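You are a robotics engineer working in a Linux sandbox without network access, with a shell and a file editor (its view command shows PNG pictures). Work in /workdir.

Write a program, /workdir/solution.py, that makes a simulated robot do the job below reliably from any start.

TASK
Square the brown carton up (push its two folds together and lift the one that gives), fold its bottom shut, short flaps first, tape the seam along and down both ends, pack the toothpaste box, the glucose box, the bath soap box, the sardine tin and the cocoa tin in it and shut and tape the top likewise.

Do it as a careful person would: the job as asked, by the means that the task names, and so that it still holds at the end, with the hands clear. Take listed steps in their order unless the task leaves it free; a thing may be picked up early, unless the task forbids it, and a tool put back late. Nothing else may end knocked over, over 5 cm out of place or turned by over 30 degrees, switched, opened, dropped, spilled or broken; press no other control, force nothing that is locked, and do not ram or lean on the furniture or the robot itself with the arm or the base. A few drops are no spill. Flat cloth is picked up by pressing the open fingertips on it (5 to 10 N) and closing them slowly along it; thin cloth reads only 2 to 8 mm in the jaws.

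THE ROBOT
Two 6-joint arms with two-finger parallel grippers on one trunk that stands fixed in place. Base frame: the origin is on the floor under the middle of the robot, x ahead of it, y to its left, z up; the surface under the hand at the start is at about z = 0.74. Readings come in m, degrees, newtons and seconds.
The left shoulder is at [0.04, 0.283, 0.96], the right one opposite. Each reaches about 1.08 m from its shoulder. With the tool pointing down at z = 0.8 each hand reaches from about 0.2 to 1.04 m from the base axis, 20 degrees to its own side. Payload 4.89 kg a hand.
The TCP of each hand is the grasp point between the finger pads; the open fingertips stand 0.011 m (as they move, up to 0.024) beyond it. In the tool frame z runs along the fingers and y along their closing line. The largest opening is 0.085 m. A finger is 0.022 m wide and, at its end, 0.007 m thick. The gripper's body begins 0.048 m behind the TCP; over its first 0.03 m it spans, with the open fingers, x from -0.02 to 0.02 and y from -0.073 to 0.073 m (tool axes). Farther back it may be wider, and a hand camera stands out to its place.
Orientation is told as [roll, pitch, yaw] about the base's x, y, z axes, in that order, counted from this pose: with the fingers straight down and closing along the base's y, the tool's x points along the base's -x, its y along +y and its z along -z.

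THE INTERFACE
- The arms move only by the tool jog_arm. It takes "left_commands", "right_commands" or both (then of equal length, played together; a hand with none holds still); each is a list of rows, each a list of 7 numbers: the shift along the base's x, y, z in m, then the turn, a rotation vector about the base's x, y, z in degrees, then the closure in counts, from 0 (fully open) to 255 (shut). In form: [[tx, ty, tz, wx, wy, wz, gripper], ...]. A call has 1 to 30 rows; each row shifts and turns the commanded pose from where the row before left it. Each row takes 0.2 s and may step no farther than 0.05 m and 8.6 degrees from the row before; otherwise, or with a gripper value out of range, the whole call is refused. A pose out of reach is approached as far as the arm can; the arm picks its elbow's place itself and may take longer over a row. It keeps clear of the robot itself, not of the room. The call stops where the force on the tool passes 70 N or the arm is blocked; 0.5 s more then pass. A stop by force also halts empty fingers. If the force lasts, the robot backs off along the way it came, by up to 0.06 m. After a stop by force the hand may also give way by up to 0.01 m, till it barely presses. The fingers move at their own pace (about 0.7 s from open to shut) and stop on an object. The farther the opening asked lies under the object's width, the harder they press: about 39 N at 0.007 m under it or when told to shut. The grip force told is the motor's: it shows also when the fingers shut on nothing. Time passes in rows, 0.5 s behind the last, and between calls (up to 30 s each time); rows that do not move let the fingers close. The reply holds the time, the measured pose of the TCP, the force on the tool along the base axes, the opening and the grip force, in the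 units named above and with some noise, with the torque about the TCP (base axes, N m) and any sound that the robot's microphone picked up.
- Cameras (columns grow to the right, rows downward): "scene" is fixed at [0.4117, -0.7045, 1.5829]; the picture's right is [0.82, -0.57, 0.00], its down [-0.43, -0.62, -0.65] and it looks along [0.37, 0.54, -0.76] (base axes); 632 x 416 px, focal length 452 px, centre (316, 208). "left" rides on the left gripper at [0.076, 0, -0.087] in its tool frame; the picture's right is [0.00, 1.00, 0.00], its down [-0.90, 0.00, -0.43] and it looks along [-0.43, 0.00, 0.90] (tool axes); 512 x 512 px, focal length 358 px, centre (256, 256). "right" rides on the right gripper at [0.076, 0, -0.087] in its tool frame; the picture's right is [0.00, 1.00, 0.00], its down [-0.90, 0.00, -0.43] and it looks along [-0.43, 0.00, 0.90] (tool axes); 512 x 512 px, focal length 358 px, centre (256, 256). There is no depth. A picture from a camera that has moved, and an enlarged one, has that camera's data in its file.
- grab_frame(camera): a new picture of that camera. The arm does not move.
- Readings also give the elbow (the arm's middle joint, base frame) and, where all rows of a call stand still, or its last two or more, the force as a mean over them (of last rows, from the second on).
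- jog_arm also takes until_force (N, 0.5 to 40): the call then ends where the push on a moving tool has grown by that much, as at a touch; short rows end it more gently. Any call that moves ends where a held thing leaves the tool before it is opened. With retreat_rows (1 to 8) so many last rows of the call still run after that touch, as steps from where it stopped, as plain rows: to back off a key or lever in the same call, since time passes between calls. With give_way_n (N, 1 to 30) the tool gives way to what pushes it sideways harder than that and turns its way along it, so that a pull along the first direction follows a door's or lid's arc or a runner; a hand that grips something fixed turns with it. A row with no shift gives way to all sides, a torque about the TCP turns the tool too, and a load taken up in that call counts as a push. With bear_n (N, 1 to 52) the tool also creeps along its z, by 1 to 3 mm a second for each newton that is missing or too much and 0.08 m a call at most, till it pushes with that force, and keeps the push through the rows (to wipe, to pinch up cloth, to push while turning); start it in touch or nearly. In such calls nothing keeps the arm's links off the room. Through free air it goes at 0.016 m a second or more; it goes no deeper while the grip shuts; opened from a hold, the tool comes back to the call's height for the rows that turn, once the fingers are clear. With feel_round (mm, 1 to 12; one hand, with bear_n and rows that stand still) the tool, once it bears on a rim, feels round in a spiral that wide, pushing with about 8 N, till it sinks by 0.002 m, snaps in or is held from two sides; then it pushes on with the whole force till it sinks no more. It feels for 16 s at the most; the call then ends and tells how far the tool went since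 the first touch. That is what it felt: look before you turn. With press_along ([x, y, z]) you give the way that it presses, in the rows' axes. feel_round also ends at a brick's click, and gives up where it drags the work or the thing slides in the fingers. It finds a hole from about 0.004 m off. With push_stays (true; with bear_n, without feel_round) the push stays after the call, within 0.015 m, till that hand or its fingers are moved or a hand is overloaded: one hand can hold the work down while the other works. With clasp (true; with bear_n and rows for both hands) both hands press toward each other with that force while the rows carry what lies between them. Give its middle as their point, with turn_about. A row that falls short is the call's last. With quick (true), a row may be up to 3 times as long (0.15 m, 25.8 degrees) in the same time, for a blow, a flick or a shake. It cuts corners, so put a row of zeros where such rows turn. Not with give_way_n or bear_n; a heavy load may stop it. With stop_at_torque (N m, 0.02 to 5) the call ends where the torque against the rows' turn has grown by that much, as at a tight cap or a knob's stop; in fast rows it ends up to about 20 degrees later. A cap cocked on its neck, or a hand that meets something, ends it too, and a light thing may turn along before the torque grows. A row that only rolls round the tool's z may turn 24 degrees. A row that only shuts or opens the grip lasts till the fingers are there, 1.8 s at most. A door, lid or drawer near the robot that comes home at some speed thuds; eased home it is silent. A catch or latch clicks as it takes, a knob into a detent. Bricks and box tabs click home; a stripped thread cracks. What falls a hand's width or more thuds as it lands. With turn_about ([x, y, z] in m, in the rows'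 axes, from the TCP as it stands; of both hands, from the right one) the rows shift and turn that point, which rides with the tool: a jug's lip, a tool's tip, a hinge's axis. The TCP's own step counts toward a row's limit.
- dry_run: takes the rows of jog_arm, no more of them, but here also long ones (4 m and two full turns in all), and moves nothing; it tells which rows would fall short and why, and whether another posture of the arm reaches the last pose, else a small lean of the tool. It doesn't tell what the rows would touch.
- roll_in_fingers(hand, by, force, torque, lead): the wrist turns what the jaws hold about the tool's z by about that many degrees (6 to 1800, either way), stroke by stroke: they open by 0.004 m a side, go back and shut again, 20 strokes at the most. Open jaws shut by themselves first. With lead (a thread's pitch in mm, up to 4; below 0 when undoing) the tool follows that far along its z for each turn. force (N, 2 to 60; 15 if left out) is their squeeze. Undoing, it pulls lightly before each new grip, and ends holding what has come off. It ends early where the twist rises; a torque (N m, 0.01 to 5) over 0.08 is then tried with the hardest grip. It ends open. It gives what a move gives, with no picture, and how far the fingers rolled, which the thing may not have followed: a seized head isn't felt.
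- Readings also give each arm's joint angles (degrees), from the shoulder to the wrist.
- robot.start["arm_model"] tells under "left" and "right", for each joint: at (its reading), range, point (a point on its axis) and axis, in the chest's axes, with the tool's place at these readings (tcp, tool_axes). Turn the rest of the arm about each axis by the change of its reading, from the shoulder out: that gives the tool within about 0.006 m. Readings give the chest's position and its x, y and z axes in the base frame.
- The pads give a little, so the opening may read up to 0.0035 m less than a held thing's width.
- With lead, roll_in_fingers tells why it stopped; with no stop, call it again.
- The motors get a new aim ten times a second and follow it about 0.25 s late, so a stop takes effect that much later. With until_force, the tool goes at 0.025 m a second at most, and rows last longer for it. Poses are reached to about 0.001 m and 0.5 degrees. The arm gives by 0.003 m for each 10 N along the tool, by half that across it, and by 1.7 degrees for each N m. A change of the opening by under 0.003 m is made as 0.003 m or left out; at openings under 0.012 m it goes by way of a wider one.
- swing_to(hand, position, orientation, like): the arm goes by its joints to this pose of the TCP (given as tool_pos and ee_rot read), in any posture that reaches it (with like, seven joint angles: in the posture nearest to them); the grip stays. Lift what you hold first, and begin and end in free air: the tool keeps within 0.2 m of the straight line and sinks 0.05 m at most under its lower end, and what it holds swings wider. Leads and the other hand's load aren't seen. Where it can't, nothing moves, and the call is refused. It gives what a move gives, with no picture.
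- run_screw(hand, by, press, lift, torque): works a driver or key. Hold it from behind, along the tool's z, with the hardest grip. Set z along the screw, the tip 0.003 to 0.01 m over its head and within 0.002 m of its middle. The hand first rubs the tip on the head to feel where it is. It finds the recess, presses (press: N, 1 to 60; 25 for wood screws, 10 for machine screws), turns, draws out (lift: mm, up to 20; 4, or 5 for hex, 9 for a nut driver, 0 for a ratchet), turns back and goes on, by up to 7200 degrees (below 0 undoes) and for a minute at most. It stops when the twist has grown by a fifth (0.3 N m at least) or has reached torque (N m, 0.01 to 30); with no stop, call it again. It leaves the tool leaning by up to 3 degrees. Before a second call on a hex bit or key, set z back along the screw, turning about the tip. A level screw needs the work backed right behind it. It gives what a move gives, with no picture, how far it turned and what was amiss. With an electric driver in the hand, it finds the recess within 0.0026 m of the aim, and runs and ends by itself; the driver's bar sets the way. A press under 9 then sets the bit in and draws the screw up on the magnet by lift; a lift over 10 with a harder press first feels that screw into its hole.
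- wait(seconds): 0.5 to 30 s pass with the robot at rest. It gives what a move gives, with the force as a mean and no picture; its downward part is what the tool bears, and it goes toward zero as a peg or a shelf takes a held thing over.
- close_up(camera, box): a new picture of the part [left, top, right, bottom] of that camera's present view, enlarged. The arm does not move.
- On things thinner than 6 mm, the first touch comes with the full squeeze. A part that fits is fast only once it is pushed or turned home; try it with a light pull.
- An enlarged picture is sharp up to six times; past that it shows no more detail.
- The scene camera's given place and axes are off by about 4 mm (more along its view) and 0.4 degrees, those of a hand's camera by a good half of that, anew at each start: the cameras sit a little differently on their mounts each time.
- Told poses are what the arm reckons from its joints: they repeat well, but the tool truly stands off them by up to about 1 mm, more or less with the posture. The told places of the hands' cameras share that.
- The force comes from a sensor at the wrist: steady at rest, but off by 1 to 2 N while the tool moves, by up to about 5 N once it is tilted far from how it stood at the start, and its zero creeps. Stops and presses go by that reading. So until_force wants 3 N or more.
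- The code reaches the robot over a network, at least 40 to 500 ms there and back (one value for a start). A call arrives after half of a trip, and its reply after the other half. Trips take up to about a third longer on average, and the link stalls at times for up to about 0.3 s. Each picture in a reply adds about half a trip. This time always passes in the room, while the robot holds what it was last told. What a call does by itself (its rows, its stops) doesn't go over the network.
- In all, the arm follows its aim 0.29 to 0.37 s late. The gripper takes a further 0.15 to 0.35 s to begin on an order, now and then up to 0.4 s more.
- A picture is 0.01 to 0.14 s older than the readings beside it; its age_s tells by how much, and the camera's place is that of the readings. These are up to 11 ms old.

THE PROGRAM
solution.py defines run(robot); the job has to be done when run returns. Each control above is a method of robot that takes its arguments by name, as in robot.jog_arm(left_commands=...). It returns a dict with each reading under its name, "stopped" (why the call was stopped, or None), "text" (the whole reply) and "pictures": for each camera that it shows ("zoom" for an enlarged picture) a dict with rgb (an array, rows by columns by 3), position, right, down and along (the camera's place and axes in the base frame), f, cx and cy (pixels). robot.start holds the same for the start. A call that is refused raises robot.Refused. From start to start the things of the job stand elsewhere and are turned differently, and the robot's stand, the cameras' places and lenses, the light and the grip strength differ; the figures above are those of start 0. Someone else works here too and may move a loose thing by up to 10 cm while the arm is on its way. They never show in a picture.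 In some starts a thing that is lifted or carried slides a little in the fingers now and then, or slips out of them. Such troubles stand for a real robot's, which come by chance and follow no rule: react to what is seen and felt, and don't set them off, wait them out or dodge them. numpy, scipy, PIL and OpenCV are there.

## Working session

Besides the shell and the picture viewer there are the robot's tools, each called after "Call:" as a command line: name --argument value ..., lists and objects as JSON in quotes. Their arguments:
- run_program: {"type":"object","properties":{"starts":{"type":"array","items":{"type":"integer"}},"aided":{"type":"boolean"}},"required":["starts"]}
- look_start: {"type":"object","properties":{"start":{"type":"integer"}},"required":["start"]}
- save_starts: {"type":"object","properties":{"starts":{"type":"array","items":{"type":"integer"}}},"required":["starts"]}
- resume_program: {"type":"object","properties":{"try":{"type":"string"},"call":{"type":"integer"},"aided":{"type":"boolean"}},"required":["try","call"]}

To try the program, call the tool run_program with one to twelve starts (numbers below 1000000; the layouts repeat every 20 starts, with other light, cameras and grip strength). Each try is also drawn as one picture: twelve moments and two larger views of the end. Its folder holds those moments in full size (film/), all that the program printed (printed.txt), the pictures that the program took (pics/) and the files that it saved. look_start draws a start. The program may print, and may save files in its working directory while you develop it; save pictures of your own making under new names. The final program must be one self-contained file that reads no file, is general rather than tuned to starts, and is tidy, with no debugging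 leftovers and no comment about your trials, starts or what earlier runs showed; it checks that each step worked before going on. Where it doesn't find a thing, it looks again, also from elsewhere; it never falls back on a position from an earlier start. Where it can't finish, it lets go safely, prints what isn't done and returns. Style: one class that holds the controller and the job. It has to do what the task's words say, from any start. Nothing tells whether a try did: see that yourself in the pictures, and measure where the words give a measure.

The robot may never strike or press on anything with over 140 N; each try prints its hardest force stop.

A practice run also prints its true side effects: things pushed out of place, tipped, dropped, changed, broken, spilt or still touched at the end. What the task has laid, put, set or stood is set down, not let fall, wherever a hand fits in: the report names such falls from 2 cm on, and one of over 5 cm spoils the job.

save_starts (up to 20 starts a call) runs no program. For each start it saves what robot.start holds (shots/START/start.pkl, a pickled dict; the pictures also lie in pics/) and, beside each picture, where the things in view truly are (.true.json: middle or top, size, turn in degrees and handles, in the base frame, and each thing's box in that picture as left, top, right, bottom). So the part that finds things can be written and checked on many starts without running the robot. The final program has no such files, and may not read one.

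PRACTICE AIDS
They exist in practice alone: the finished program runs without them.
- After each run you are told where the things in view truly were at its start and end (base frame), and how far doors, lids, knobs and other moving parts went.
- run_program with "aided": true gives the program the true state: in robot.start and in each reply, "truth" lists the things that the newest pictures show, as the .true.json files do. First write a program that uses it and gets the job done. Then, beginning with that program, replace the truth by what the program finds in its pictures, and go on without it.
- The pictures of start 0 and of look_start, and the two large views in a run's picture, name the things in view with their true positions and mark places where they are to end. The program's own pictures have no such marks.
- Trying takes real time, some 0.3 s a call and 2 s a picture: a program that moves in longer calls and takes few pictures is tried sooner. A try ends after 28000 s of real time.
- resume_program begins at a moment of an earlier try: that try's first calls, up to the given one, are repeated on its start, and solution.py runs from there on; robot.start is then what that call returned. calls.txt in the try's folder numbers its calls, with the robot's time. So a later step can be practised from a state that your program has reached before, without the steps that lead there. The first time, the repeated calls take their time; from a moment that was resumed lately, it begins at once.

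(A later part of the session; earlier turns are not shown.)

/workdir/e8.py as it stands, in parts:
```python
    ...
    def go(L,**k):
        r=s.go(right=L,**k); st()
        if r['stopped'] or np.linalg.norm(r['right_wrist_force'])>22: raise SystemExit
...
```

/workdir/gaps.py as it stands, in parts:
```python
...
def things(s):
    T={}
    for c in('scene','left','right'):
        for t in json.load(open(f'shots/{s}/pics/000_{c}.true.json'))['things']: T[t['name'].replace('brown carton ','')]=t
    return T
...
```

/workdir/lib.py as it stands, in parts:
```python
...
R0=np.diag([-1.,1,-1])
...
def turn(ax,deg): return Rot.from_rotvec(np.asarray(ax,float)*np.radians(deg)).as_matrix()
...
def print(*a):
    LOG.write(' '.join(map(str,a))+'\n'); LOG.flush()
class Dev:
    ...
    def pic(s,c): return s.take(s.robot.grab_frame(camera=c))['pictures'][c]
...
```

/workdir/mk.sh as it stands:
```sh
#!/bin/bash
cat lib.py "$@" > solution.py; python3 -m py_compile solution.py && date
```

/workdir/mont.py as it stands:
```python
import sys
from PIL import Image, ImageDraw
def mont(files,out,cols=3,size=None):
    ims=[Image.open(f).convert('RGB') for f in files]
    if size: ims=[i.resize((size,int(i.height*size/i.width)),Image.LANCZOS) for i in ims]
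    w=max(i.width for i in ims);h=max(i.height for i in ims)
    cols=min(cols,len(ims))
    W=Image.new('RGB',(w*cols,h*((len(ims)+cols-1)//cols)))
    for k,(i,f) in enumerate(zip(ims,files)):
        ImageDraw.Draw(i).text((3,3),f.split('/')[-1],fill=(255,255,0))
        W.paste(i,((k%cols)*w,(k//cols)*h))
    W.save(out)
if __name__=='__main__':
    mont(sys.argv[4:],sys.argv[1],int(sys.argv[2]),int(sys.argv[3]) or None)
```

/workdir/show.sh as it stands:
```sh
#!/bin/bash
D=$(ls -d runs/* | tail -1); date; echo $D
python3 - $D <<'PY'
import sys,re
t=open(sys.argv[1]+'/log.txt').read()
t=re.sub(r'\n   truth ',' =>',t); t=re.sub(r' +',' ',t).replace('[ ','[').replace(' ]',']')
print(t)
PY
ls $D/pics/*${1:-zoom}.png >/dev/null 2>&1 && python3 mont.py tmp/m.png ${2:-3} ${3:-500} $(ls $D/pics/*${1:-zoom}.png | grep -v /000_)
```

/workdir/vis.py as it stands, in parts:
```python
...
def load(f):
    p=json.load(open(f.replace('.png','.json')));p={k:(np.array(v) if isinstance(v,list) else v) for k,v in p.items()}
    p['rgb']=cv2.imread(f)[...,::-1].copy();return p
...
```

```bash
cd /workdir; ./show.sh zoom 3 500; ls runs/016_start7 runs/016_start7/pics; cat kin.py geo.py vis.py gaps.py
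```

```text
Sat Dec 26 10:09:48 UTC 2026
runs/016_start7
[177.7] pre |R [0.6161 -0.6341 0.9545] e[0 0 0] 0d F[-0.6,-0.5,-1.6] M[-0.13,0.24,-0.07] w0.0221 => bbf=90 ton:[0.523, -0.32, 0.876] y-89.0 t90 fbf=90
[179.0] in 0.002 |R [0.6161 -0.6239 0.9546] e[0 -2 0] 1d F[-0.6,-5.8,-1.8] M[-0.41,0.14,-0.1] w0.0221 => bbf=90 ton:[0.522, -0.32, 0.877] y-89.0 t90 fbf=90
[180.1] in 0.004 |R [0.6156 -0.6226 0.9552] e[0 -3 0] 1d F[0.0,-9.5,-1.4] M[-0.6,0.17,0.0] w0.0221 => bbf=90 ton:[0.522, -0.319, 0.877] y-89.0 t90 fbf=90
[181.2] in 0.006 |R [0.6158 -0.621 0.9548] e[0 -3 0] 1d F[-0.1,-10.9,-1.6] M[-0.73,0.14,-0.01] w0.0221 => bbf=90 ton:[0.522, -0.318, 0.877] y-89.0 t90 fbf=90
[182.6] up |R [0.6159 -0.6204 0.9742] e[0 -2 -1] 1d F[-0.2,-7.0,-2.7] M[-0.7,0.22,-0.01] w0.0223 ## heard: rip => bbf=90 ton:[0.522, -0.318, 0.877] y-89.0 t90 fbf=90
[184.3] up |R [0.6161 -0.6204 0.9998] e[0 -2 0] 1d F[0.1,-6.0,-2.7] M[-0.63,0.23,-0.03] w0.0223 ## heard: rip => bbf=90 ton:[0.522, -0.318, 0.877] y-89.0 t90 fbf=90
[186.6] edge 30 |R [0.6154 -0.5623 1.0814] e[1 -1 -1] 0d F[0.2,-2.6,-1.6] M[-0.13,0.19,0.0] w0.0223 => bbf=90 ton:[0.522, -0.319, 0.876] y-89.0 t90 fbf=90
[188.9] edge 60 |R [0.6135 -0.4745 1.1214] e[0 -1 0] 0d F[0.4,-0.9,-0.7] M[0.16,0.32,0.01] w0.0221 => bbf=90 ton:[0.522, -0.319, 0.876] y-89.0 t90 fbf=90
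[191.2] edge 90 |R [0.6126 -0.3788 1.114] e[1 -1 0] 0d F[0.9,-2.2,0.4] M[0.19,0.49,0.05] w0.0221 ## heard: rip => bbf=90 ton:[0.522, -0.319, 0.876] y-89.0 t90 fbf=90
[193.8] top |R [0.6102 -0.2566 1.1171] e[1 -1 3] 1d F[1.2,-1.5,7.6] M[-0.33,0.54,-0.01] w0.0221 ## heard: rip, rip => bbf=90 ton:[0.522, -0.319, 0.876] y-89.0 t90 fbf=90
[196.9] left off |L [0.7183 0.1256 1.0951] e[0 0 -7] 1d F[-0.4,-0.1,-1.3] M[-0.13,-0.02,0.01] w0.0264 => bbf=90 ton:[0.523, -0.319, 0.876] y-89.0 t90 fbf=90
[198.4] top 0.03 0 |R [0.6104 -0.2275 1.1175] e[2 -2 1] 0d F[1.1,-0.9,5.9] M[-0.16,0.51,-0.05] w0.0221 ## heard: rip => bbf=90 ton:[0.525, -0.319, 0.876] y-89.0 t90 fbf=90
[199.9] top 0.06 -0.001 |R [0.6092 -0.1967 1.1178] e[1 -1 0] 0d F[0.9,-1.1,4.0] M[0.04,0.48,0.0] w0.0221 ## heard: rip => bbf=90 ton:[0.525, -0.319, 0.876] y-89.0 t90 fbf=90
[201.4] top 0.09 -0.003 |R [0.6092 -0.167 1.1187] e[1 -1 -1] 0d F[0.8,-1.1,0.7] M[0.32,0.45,0.06] w0.0221 => bbf=90 ton:[0.525, -0.319, 0.876] y-89.0 t90 fbf=90
[202.9] top 0.12 0 |R [0.6078 -0.1367 1.1173] e[0 -1 1] 1d F[1.4,-1.4,6.5] M[-0.25,0.48,-0.02] w0.0221 ## heard: rip => bbf=90 ton:[0.525, -0.319, 0.876] y-89.0 t90 fbf=90
[204.9] edge 30 |R [0.6078 -0.0891 1.0943] e[1 -1 -1] 0d F[1.7,0.1,0.5] M[0.59,0.51,0.01] w0.0221 => bbf=90 ton:[0.526, -0.321, 0.876] y-89.0 t90 fbf=90
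[206.6] edge 60 |R [0.607 -0.0511 1.0629] e[1 -1 -1] 0d F[1.7,-0.3,0.0] M[0.58,0.53,-0.07] w0.0221 => bbf=90 ton:[0.526, -0.322, 0.876] y-89.0 t90 fbf=90
[208.2] edge 90 |R [0.6063 -0.0227 1.0228] e[1 -1 0] 0d F[1.9,-1.0,0.4] M[0.64,0.57,-0.03] w0.0221 => bbf=90 ton:[0.525, -0.324, 0.876] y-89.0 t90 fbf=90
[209.7] down -0.02 |R [0.6071 -0.0235 1.0009] e[2 -1 0] 0d F[2.4,-0.5,1.1] M[0.7,0.68,-0.07] w0.0221 => bbf=90 ton:[0.525, -0.325, 0.876] y-89.0 t90 fbf=90
[211.2] down -0.045 |R [0.6068 -0.0241 0.9759] e[1 -1 0] 0d F[1.8,-0.7,0.6] M[0.68,0.62,-0.02] w0.0221 => bbf=90 ton:[0.525, -0.325, 0.876] y-89.0 t90 fbf=90
[212.6] down -0.07 |R [0.6069 -0.0239 0.9508] e[2 -1 0] 0d F[1.5,-0.5,0.9] M[0.68,0.64,-0.03] w0.0221 => bbf=90 ton:[0.525, -0.325, 0.876] y-89.0 t90 fbf=90
[214.7] tilt 35 |R [0.6069 -0.0536 0.9895] e[1 -1 0] 0d F[1.7,-0.3,0.5] M[0.62,0.61,-0.06] w0.0221 => bbf=90 ton:[0.525, -0.327, 0.876] y-88.0 t90 fbf=90
[216.1] tilt 45 |R [0.6074 -0.0786 1.0104] e[1 -1 0] 0d F[1.5,-0.7,-0.5] M[0.52,0.48,-0.02] w0.0221 => bbf=90 ton:[0.525, -0.327, 0.876] y-88.0 t90 fbf=90
[217.6] tilt 55 |R [0.6073 -0.1065 1.0257] e[1 -1 -1] 0d F[1.4,0.3,-0.5] M[0.48,0.45,-0.05] w0.0221 => bbf=90 ton:[0.525, -0.337, 0.876] y-88.0 t90 fbf=90
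[219.0] tilt 65 |R [0.6077 -0.1372 1.0371] e[0 -1 0] 0d F[1.0,0.4,-0.7] M[0.39,0.36,0.01] w0.0221 => bbf=90 ton:[0.525, -0.352, 0.876] y-88.0 t90 fbf=90
[220.9] away |R [0.6081 -0.0964 1.0372] e[1 -1 0] 0d F[1.1,-0.8,-1.2] M[0.41,0.4,0.05] w0.0221 ## heard: snap => bbf=90 ton:[0.525, -0.352, 0.876] y-88.0 t90 fbf=90

runs/016_start7:
calls.txt
film
film.png
log.txt
pics
printed.txt
solution.py

runs/016_start7/pics:
140_right.json
140_right.png
141_scene.json
141_scene.png
153_zoom.json
153_zoom.png
160_zoom.json
160_zoom.png
168_left.json
168_left.png
175_zoom.json
175_zoom.png
176_left.json
176_left.png
import numpy as np,pickle
from scipy.spatial.transform import Rotation as Rot
np.set_printoptions(precision=3, suppress=True, linewidth=200)
R0=np.diag([-1.,1,-1]); X,Y,Z=np.eye(3)
def rpy(r,p,y): return Rot.from_euler('xyz',[r,p,y],degrees=True).as_matrix()@R0
def turn(ax,deg): return Rot.from_rotvec(np.asarray(ax,float)*np.radians(deg)).as_matrix()
def unit(v): v=np.asarray(v,float); return v/np.linalg.norm(v)
def frame(z,y):
    z=unit(z); y=unit(np.asarray(y,float)-np.dot(y,z)*z); return np.column_stack([np.cross(y,z),y,z])
M=pickle.load(open('/workdir/shots/0/start.pkl','rb'))['arm_model']
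J=[0,1,3,4,5,6]
class Arm:
    def __init__(s,h):
        m=M[h]; s.q0=np.array(m['at'])[J]; s.P=np.array(m['point'])[J]+[0,0,.96]; s.A=np.array(m['axis'])[J]; s.A/=np.linalg.norm(s.A,axis=1)[:,None]
        s.t=np.array(m['tcp'])+[0,0,.96]; s.R=Rot.from_matrix(np.array(m['tool_axes']).T).as_matrix(); s.rng=np.array(m['range'])[J]
        s.q=s.q0.copy(); s.p,s.Rc=s.fk(s.q)[:2]
    def fk(s,q):
        R=np.eye(3);t=np.zeros(3);P=[];A=[]
        for i in range(6):
            p=R@s.P[i]+t;a=R@s.A[i];P.append(p);A.append(a)
            T=turn(a,q[i]-s.q0[i]);R=T@R;t=T@(t-p)+p
        return R@s.t+t,R@s.R,np.array(P),np.array(A)
    def step(s,p,R):
        for _ in range(12):
            t,Rr,P,A=s.fk(s.q)
            e=np.r_[p-t,Rot.from_matrix(R@Rr.T).as_rotvec()]
            Jm=np.vstack([np.cross(A,t-P).T,A.T])
            if np.linalg.norm(e)<1e-4: break
            s.q=np.clip(s.q+np.clip(np.degrees(np.linalg.solve(Jm.T@Jm+1e-4*np.eye(6),Jm.T@e)),-8,8),*s.rng.T)
        return np.linalg.norm(e),np.linalg.svd(Jm)[1][-1]
    def to(s,p,R,tag=None):
        p=np.array(p,float);w=Rot.from_matrix(R@s.Rc.T).as_rotvec();n=int(max(1,np.linalg.norm(p-s.p)/.04,np.linalg.norm(w)/.12))
        worst=0;sv=9
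        for k in range(1,n+1):
            e,v=s.step(s.p+(p-s.p)*k/n,Rot.from_rotvec(w*k/n).as_matrix()@s.Rc);worst=max(worst,e);sv=min(sv,v)
        s.p,s.Rc=p,R
        if tag is not None:
            t,Rr,P,A=s.fk(s.q);print(tag,'q',s.q.round(0).astype(int),f'err {worst:.3f} sv {sv:.2f}','w1',P[3].round(2),'w2',P[4].round(2),'w3',(t-.242*Rr[:,2]).round(2))
        return worst,sv
import numpy as np
from kin import *
from scipy.spatial import cKDTree
def boxpts(lo,hi,res=0.004):
    ax=[np.linspace(a,b,max(2,int(np.ceil((b-a)/res))+1)) for a,b in zip(lo,hi)]
    G=np.stack(np.meshgrid(*ax,indexing='ij'),-1); m=np.ones(G.shape[:3],bool); m[1:-1,1:-1,1:-1]=False
    return G[m]
def link(a,b,r,xw):
    a,b=np.array(a),np.array(b); d=unit(b-a); n=np.array([-d[1],d[0]]); L=np.linalg.norm(b-a)
    o=[a+d*t+n*s for t in np.linspace(0,L,int(L/.004)+2) for s in(-r,r)]+[c+r*np.array([np.cos(t),np.sin(t)]) for c in(a,b) for t in np.linspace(0,6.28,10)]
    return np.array([[x,p[0],-p[1]] for p in o for x in np.linspace(-xw,xw,5)])
def tipext(w):
    s=(w/2+0.008-0.0125)/0.0572; return 0.011+0.0572*(np.sqrt(1-s*s)-0.747)*0.87
_c={}
def hand(w):
    w=round(w,3)
    if w in _c: return _c[w]
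    e=tipext(w); f=w/0.085; y=w/2
    P={}
    P['pad']=boxpts([-.011,y,e-.0375],[.011,y+.007,e],.003)
    P['finger']=boxpts([-.008,y+.007,e-.04],[.008,y+.0125,e-.006],.003)
    a=np.radians(np.interp(f,[0,1],[-42,7])); top=np.array([.0306,.084])+.032*np.array([np.cos(a),np.sin(a)])
    bot=np.array([y+.025,.049-e]); inn=np.array([y+.008,.044-e])
    P['knuckle']=np.vstack([link(top,bot,.0065,.0135),link([.0306,.084],top,.0065,.008),link(bot,inn,.005,.0135)])
    P['inner']=link([.0125,.077],inn,.0065,.0195)
    P={k:np.vstack([v,v*[1,-1,1]]) for k,v in P.items()}
    P['palm']=np.vstack([boxpts([-.015,-.022,-.07],[.015,.022,-.048]),boxpts([-.015,-.043,-.1],[.015,.043,-.07])])
    P['base']=np.array([[.04*np.cos(t),.04*np.sin(t),-h] for t in np.linspace(0,6.28,40) for h in np.arange(.1,.29,.006)])
    P['conn']=boxpts([-.054,-.0175,-.12],[-.03,.0175,-.083])
    P['cam']=np.vstack([boxpts([-.012,-.014,-.025],[.012,.014,0])@turn(Y,-25.5).T+[.076,0,-.087],boxpts([.04,-.005,-.125],[.07,.005,-.103])])
    names=np.concatenate([[k]*len(v) for k,v in P.items()]); _c[w]=(np.vstack(list(P.values())),names); return _c[w]
def world(p,R,w): P,n=hand(w); return P@R.T+p,n
def sdf(P,box):
    c,A,h=box; q=np.abs((P-c)@A)-h
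def carton(c,ang,depth=0.187):
    """c: centre at the long hinge plane; ang: dict L,R,N,F in degrees"""
    B={}
    for k,w,half,dz,ln in(('L',Y,.122,-.004,.082),('R',-Y,.122,-.004,.082),('N',-X,.087,0,.12),('F',X,.087,0,.12)):
        a=np.radians(ang.get(k,0)); d=-w*np.sin(a)+Z*np.cos(a); n=w*np.cos(a)+Z*np.sin(a); t=np.cross(w,Z)
        B[k]=(c+w*half+dz*Z+.043*d,np.column_stack([d,n,t]),np.array([.043,.00175,ln]))
        B['wall'+k]=(c+w*half+(dz-depth)/2*Z,np.column_stack([Z,w,t]),np.array([(depth+dz)/2,.00175,ln]))
    return B
def clear(p,R,w,B,lim=0.012):
    P,n=world(p,R,w); o=[]
    for k,b in B.items():
        d=sdf(P,b)
        for part in dict.fromkeys(n[d<lim]): o.append(f"{k}:{part}{d[n==part].min()*1000:.0f}")
    return ' '.join(o)
def between(a,b):
    P,n=world(*a); Q,m=world(*b); d,i=cKDTree(P).query(Q); j=d.argmin(); return f"{n[i[j]]}-{m[j]}{d[j]*1000:.0f}"
import json,numpy as np,cv2
def load(f):
    p=json.load(open(f.replace('.png','.json')));p={k:(np.array(v) if isinstance(v,list) else v) for k,v in p.items()}
    p['rgb']=cv2.imread(f)[...,::-1].copy();return p
def proj(p,P):
    G=np.asarray(P)-p['position'];d=G@p['along'];return np.stack([p['cx']+p['f']*(G@p['right'])/d,p['cy']+p['f']*(G@p['down'])/d],-1)
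def ray(p,uv):
    d=p['along']+(uv[0]-p['cx'])/p['f']*p['right']+(uv[1]-p['cy'])/p['f']*p['down'];return d/np.linalg.norm(d)
def plane(p,o,a,b,ra,rb,res,grid=0.01):
    A=np.arange(ra[0],ra[1],res);B=np.arange(rb[1],rb[0],-res)
    P=np.asarray(o)+A[None,:,None]*a+B[:,None,None]*b;uv=proj(p,P)-.5
    im=cv2.remap(p['rgb'],uv[...,0].astype('f4'),uv[...,1].astype('f4'),cv2.INTER_CUBIC)
    if grid:
        for x in np.arange(np.ceil(ra[0]/grid)*grid,ra[1]-res,grid):
            i=int(round((x-ra[0])/res));im[::5,i]=255
            if round(x/grid)%2==0: cv2.putText(im,f'{x*1000:.0f}',(i-10,10),0,.35,(255,255,0))
        for y in np.arange(np.ceil(rb[0]/grid)*grid+grid,rb[1]-res,grid):
            i=int(round((rb[1]-y)/res));im[i,::5]=255
            if round(y/grid)%2==0: cv2.putText(im,f'{y*1000:.0f}',(0,i+3),0,.35,(255,255,0))
    return im
def save(im,f='/workdir/tmp/m.png'): cv2.imwrite(f,np.ascontiguousarray(im[...,::-1]))
import json,numpy as np
from scipy.spatial.transform import Rotation as Rot
def things(s):
    T={}
    for c in('scene','left','right'):
        for t in json.load(open(f'shots/{s}/pics/000_{c}.true.json'))['things']: T[t['name'].replace('brown carton ','')]=t
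    return T
def rect(t):
    a=np.radians(t['yaw']);u=np.array([np.cos(a),np.sin(a)]);v=np.array([-u[1],u[0]]);c=np.array(t['centre'][:2]);l,w=t['size'][:2]
    if 'cocoa' in t['name']: return np.array([c+0.027*np.array([np.cos(b),np.sin(b)]) for b in np.linspace(0,6.28,20)])
    return np.array([c+i*l/2*u+j*w/2*v for i in np.linspace(-1,1,15) for j in np.linspace(-1,1,7)])
if __name__=='__main__':
  for s in range(20):
    T=things(s);t=T['inside'];a=np.radians(t['yaw']+90);u=np.array([np.cos(a),np.sin(a)]);v=np.array([-u[1],u[0]])
    c=np.array(t['top'][:2])+0.0445*u
    o=[]
    for n,x in T.items():
        if 'size' in x and n not in('inside','brown carton'):
            P=(rect(x)-c)@np.array([u,v]).T
            if 'gun' in n: o.append(f"gun yaw{x['yaw']} rel{(np.array(x['centre'][:2])-c)@np.array([u,v]).T}")
            elif 'leaf' in n: o.append(f"leaf {P[:,0].min()-0.136:.3f} y{x['yaw']}")
            else:
                m=abs(P[:,0])<0.136
                if m.any() and P[m,1].min()-0.122<0.06: o.append(f"{n[:4]} {P[m,1].min()-0.122:.3f}")
    print(s,c.round(3),t['yaw']+90,o)
```

View /workdir/start0/pics/000_scene.png

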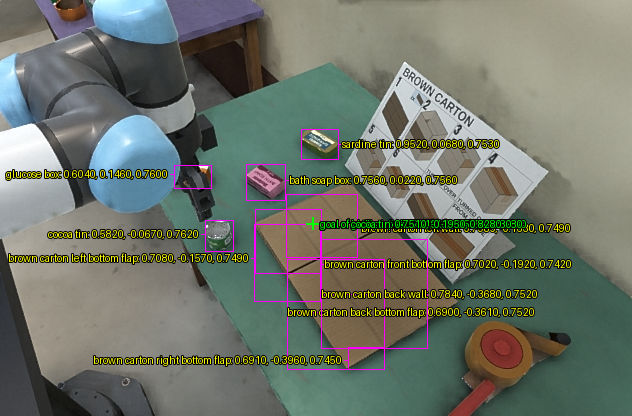

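```bash
cd /workdir; python3 mont.py tmp/m.png 3 600 runs/016_start7/pics/{153_zoom,160_zoom,175_zoom,168_left,176_left,140_right}.png; cat runs/016_start7/printed.txt | tail -30
```

```text
(no output)
```

View /workdir/tmp/m.png

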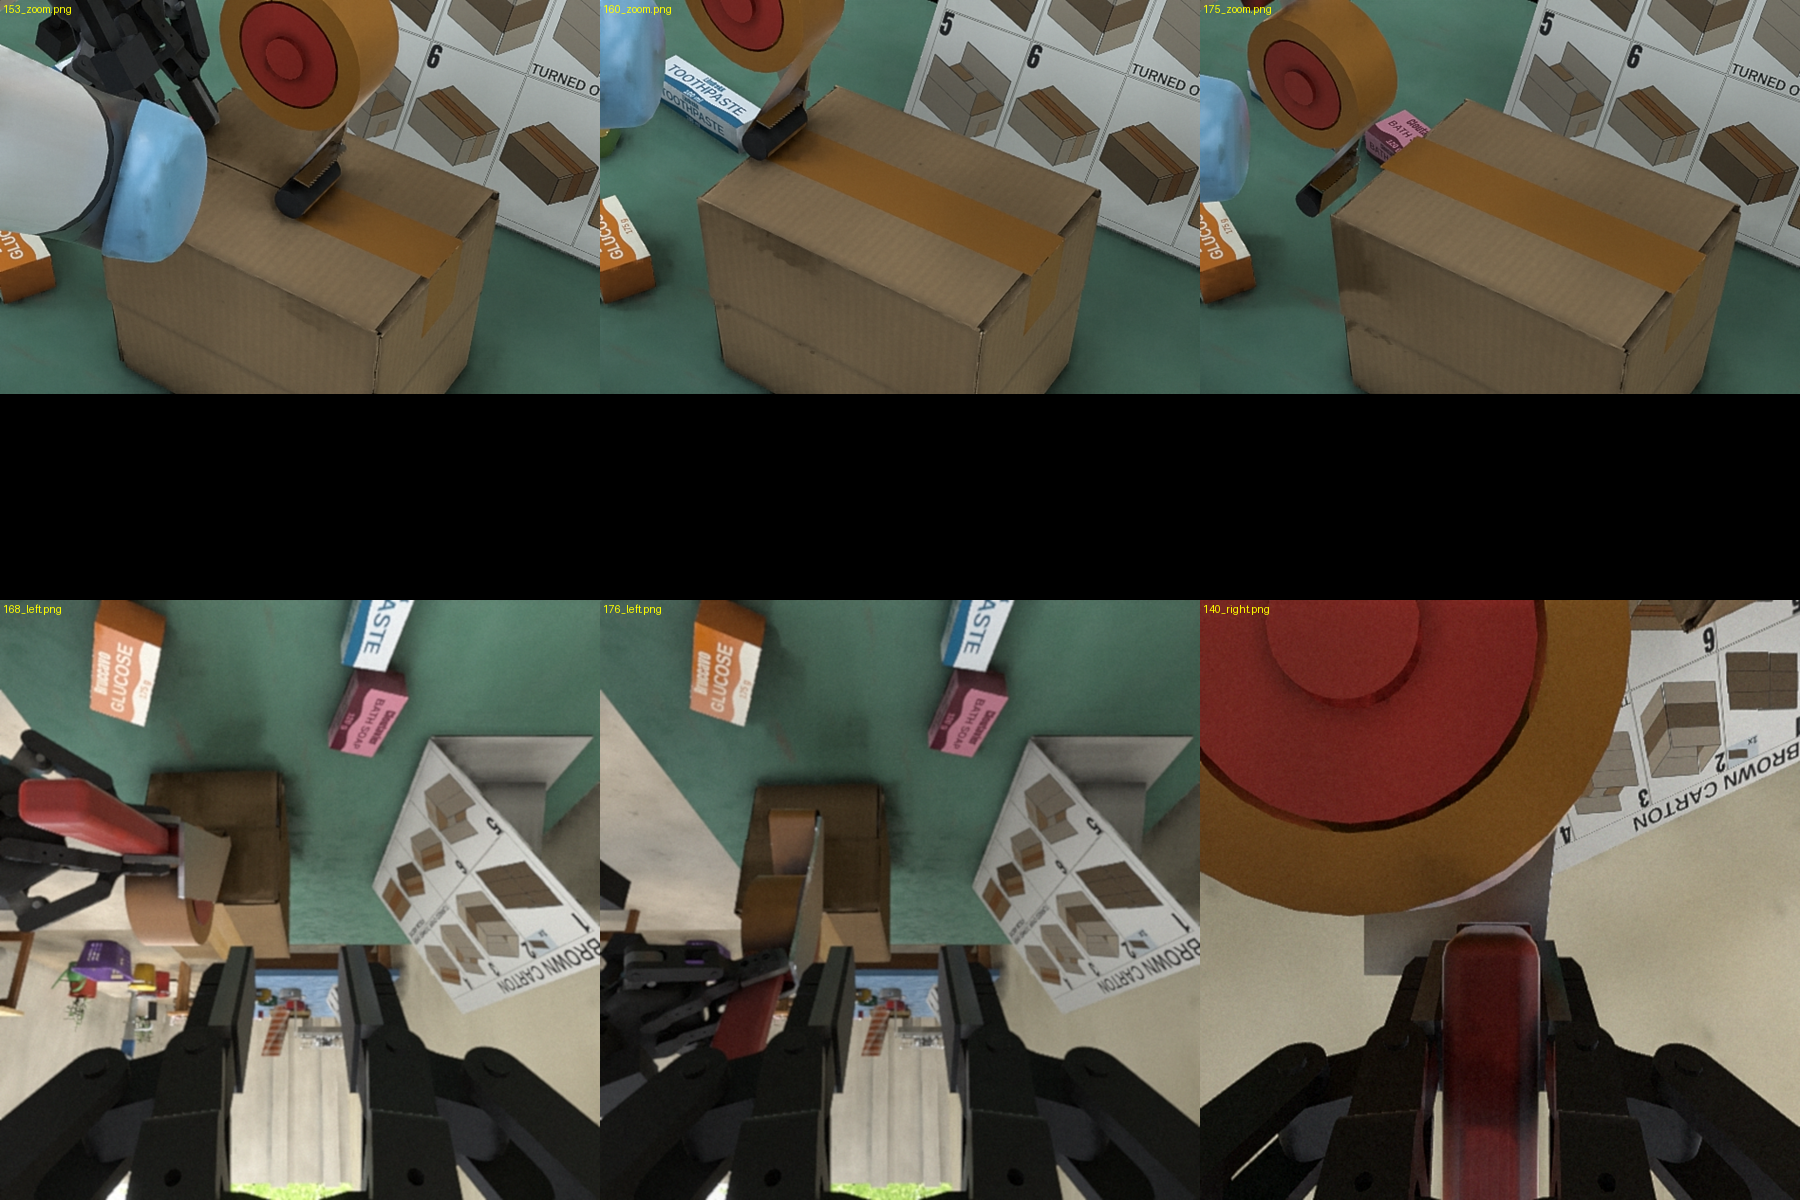

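```bash
cd /workdir; python3 gaps.py; python3 - <<'E'
from gaps import *
T=things(7)
for k,t in T.items(): print(k,{a:b for a,b in t.items() if a not in('name','box')})
E
```

```text
0 [ 0.795 -0.198] -4.0 ['bath 0.046']
1 [ 0.716 -0.148] -24.0 ['toot 0.023']
2 [ 0.532 -0.26 ] -7.0 ['gluc 0.039', 'bath 0.016', 'coco 0.051', 'gun yaw11.0 rel[ 0.13571485 -0.45845459]']
3 [ 0.642 -0.214] 4.0 ['gluc 0.026', 'bath 0.027', 'coco 0.024', 'gun yaw23.0 rel[-0.03996443 -0.36520601]']
4 [ 0.591 -0.105] 6.0 ['gluc 0.021', 'bath 0.035', 'gun yaw32.0 rel[-0.03882815 -0.45307486]']
5 [ 0.604 -0.084] -6.0 ['bath 0.028']
6 [ 0.696 -0.03 ] -28.0 ['toot 0.051', 'bath 0.030']
7 [ 0.609 -0.265] 0.0 ['gluc 0.056']
8 [ 0.778 -0.161] 13.0 ['toot 0.037', 'bath 0.044', 'gun yaw26.0 rel[-0.13447791 -0.3630647 ]']
9 [ 0.566 -0.119] 9.0 ['bath 0.020', 'gun yaw22.0 rel[ 0.05890694 -0.42743889]']
10 [ 0.541 -0.16 ] -4.0 ['bath 0.043', 'coco 0.051']
11 [ 0.71  -0.165] 0.0 ['gluc 0.016', 'coco 0.029']
12 [ 0.594 -0.177] 9.0 ['bath 0.051']
13 [ 0.637 -0.11 ] -23.0 ['bath 0.033', 'gun yaw0.0 rel[ 0.1230638  -0.37428114]']
14 [ 0.583 -0.165] -13.0 ['gluc 0.057']
15 [ 0.677 -0.285] -17.0 []
16 [ 0.514 -0.087] 0.0 ['leaf 0.184 y-94.0']
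17 [ 0.583 -0.087] -1.0 ['toot 0.057', 'sard 0.015', 'coco 0.027']
18 [ 0.788 -0.21 ] -12.0 ['gluc 0.001']
19 [ 0.627 -0.155] -11.0 ['leaf -0.009 y-91.0']
brown carton {'centre': [0.61, -0.265, 0.742], 'size': [0.24, 0.101, 0.004], 'yaw': -90.0, 'tilt': 0, 'foot_top_z': [0.74, 0.743]}
toothpaste box {'centre': [0.79, 0.049, 0.757], 'size': [0.15, 0.04, 0.034], 'yaw': -100.0, 'tilt': 0, 'foot_top_z': [0.74, 0.774]}
inside {'top': [0.565, -0.265, 0.828], 'size': [0.228, 0.158], 'yaw': -90.0}
glucose box {'centre': [0.561, -0.033, 0.76], 'size': [0.095, 0.05, 0.04], 'yaw': 63.0, 'tilt': 0, 'foot_top_z': [0.74, 0.78]}
bath soap box {'centre': [0.789, -0.092, 0.756], 'size': [0.085, 0.052, 0.033], 'yaw': -105.0, 'tilt': 0, 'foot_top_z': [0.74, 0.773]}
sardine tin {'centre': [0.673, 0.141, 0.753], 'size': [0.104, 0.056, 0.027], 'yaw': 118.0, 'tilt': 0, 'foot_top_z': [0.74, 0.767]}
cocoa tin {'centre': [0.467, 0.069, 0.762], 'size': [0.054, 0.054, 0.044], 'yaw': 11.0, 'tilt': 0, 'foot_top_z': [0.74, 0.784]}
back bottom flap {'centre': [0.516, -0.435, 0.752], 'handles': [[0.481, -0.474, 0.752]], 'moves': 'turns', 'axis': [0.0, -1.0, 0.0], 'pivot': [0.559, -0.435, 0.752], 'now': 0.0, 'shut_open': [90.0, 0.0]}
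right bottom flap {'centre': [0.52, -0.47, 0.745], 'handles': [[0.485, -0.443, 0.744]], 'moves': 'turns', 'axis': [0.0, 1.0, -0.03], 'pivot': [0.563, -0.47, 0.745], 'now': -0.0, 'shut_open': [90.0, 0.0]}
back wall {'centre': [0.61, -0.435, 0.752], 'moves': 'turns', 'axis': [-1.0, 0.0, 0.0], 'pivot': [0.61, -0.555, 0.75], 'now': 178.0, 'shut_open': [90.0, 0.0]}
front bottom flap {'centre': [0.516, -0.265, 0.742], 'handles': [[0.481, -0.226, 0.742]], 'moves': 'turns', 'axis': [0.0, 1.0, 0.0], 'pivot': [0.559, -0.265, 0.742], 'now': 0.0, 'shut_open': [90.0, 0.0]}
left bottom flap {'centre': [0.52, -0.23, 0.749], 'handles': [[0.485, -0.257, 0.75]], 'moves': 'turns', 'axis': [0.0, -1.0, 0.03], 'pivot': [0.563, -0.23, 0.749], 'now': 0.0, 'shut_open': [90.0, 0.0]}
back top flap {'centre': [0.704, -0.435, 0.752], 'handles': [[0.739, -0.435, 0.752]], 'moves': 'turns', 'axis': [0.0, 1.0, 0.0], 'pivot': [0.661, -0.435, 0.752], 'now': 0.0, 'shut_open': [90.0, 0.0]}
left wall {'centre': [0.61, -0.23, 0.749], 'moves': 'turns', 'axis': [-1.0, 0.0, 0.0], 'pivot': [0.61, -0.315, 0.75], 'now': 2.0, 'shut_open': [90.0, 0.0]}
left top flap {'centre': [0.7, -0.23, 0.749], 'handles': [[0.735, -0.23, 0.749]], 'moves': 'turns', 'axis': [0.0, 1.0, -0.03], 'pivot': [0.657, -0.23, 0.749], 'now': 0.0, 'shut_open': [90.0, 0.0]}
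front top flap {'centre': [0.704, -0.265, 0.742], 'handles': [[0.739, -0.265, 0.742]], 'moves': 'turns', 'axis': [0.0, -1.0, 0.0], 'pivot': [0.661, -0.265, 0.742], 'now': 0.0, 'shut_open': [90.0, 0.0]}
```

```bash
cd /workdir; python3 - <<'E'
from gaps import *
import pickle
for s in range(20):
    T=things(s); st=pickle.load(open(f'shots/{s}/start.pkl','rb'))
    print(s,set(t['foot_top_z'][0] for t in T.values() if 'foot_top_z' in t),st['left_tool_pos'],st['right_tool_pos'],st['chest position'] if 'chest position' in st else '', [round(st['pictures'][c]['f']) for c in('left','right','scene')])
print(st.keys())
E
cat > e9.py <<'E'
def run(robot):
    s=Dev(robot); out={}
    def snap(cams):
        for c in cams:
            s.pic(c)
    s.go(left=[([.45,.12,1.24],R0)],right=[([.45,-.46,1.24],R0)],log='a',v=.05); snap(['left','right'])
    s.go(left=[([.68,.10,1.2],turn(Y,5)@R0)],right=[([.68,-.44,1.2],turn(Y,5)@R0)],log='b',v=.05); snap(['left','right','scene'])
    json.dump(s.T,open('truth.json','w'))
E
./mk.sh e9.py
```

```text
0 {0.74} [0.5807, 0.2077, 1.0329] [0.5171, -0.2166, 1.0769] [0.0001, 0.0001, 0.9597] [358, 358, 452]
1 {0.74} [0.6867, 0.3353, 1.0659] [0.5286, -0.1864, 1.0561] [-0.0002, 0.0001, 0.9602] [358, 358, 418]
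2 {0.74} [0.5529, 0.0933, 0.9925] [0.5234, -0.4655, 0.9891] [0.0001, -0.0, 0.9599] [358, 358, 472]
3 {0.74} [0.6344, 0.1872, 1.0546] [0.6583, -0.4272, 1.0032] [0.0, -0.0001, 0.96] [358, 358, 505]
4 {0.74} [0.5737, 0.2634, 1.0847] [0.5334, -0.2631, 1.0394] [-0.0001, -0.0002, 0.9601] [358, 358, 508]
5 {0.74} [0.5814, 0.3057, 0.9807] [0.5756, -0.1648, 1.0241] [0.0, 0.0002, 0.96] [358, 358, 447]
6 {0.74} [0.6613, 0.3787, 1.0034] [0.5421, -0.1427, 1.0307] [0.0001, 0.0001, 0.9599] [358, 358, 460]
7 {0.74} [0.556, 0.0706, 1.0282] [0.4869, -0.4182, 1.0905] [-0.0002, 0.0001, 0.96] [358, 358, 572]
8 {0.74} [0.6465, 0.1867, 1.0204] [0.5707, -0.2895, 0.983] [-0.0001, 0.0, 0.96] [358, 358, 424]
9 {0.74} [0.6651, 0.213, 0.9922] [0.5998, -0.2303, 0.9989] [-0.0001, -0.0, 0.96] [358, 358, 572]
10 {0.74} [0.519, 0.2131, 1.0176] [0.5664, -0.2542, 1.0436] [0.0002, 0.0001, 0.9601] [358, 358, 572]
11 {0.74} [0.5383, 0.1533, 1.0631] [0.6282, -0.2543, 0.9897] [0.0001, -0.0001, 0.96] [358, 358, 572]
12 {0.74} [0.6462, 0.1715, 0.9991] [0.6246, -0.2524, 1.0481] [-0.0001, -0.0001, 0.96] [358, 358, 522]
13 {0.74} [0.6611, 0.3929, 1.0106] [0.5979, -0.2675, 1.037] [-0.0001, 0.0, 0.9598] [358, 358, 572]
14 {0.74} [0.6072, 0.2603, 1.0769] [0.5378, -0.3053, 1.0739] [0.0, -0.0, 0.9599] [358, 358, 509]
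15 {0.74} [0.5566, 0.0622, 1.0674] [0.5374, -0.4063, 1.0498] [-0.0001, -0.0002, 0.9599] [358, 358, 488]
16 {0.74} [0.6431, 0.3742, 0.997] [0.5392, -0.1542, 1.0244] [-0.0001, 0.0, 0.9601] [358, 358, 443]
17 {0.74} [0.636, 0.281, 0.9814] [0.533, -0.1742, 1.0715] [-0.0002, -0.0001, 0.9598] [358, 358, 464]
18 {0.74} [0.5493, 0.112, 0.9884] [0.5623, -0.2632, 0.9875] [0.0001, -0.0001, 0.9598] [358, 358, 441]
19 {0.74} [0.5338, 0.2642, 1.0522] [0.5816, -0.2405, 1.0497] [-0.0, 0.0, 0.9602] [358, 358, 572]
dict_keys(['stopped', 'text', 'time_s', 'left_tool_pos', 'left_ee_rot', 'left_wrist_force', 'left_ft_torque', 'left_grip_width', 'left_grip_force', 'left_joint angles', 'left_elbow', 'right_tool_pos', 'right_ee_rot', 'right_wrist_force', 'right_ft_torque', 'right_grip_width', 'right_grip_force', 'right_joint angles', 'right_elbow', 'chest position', 'chest axes', 'pictures', 'arm_model'])
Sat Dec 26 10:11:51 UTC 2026
```

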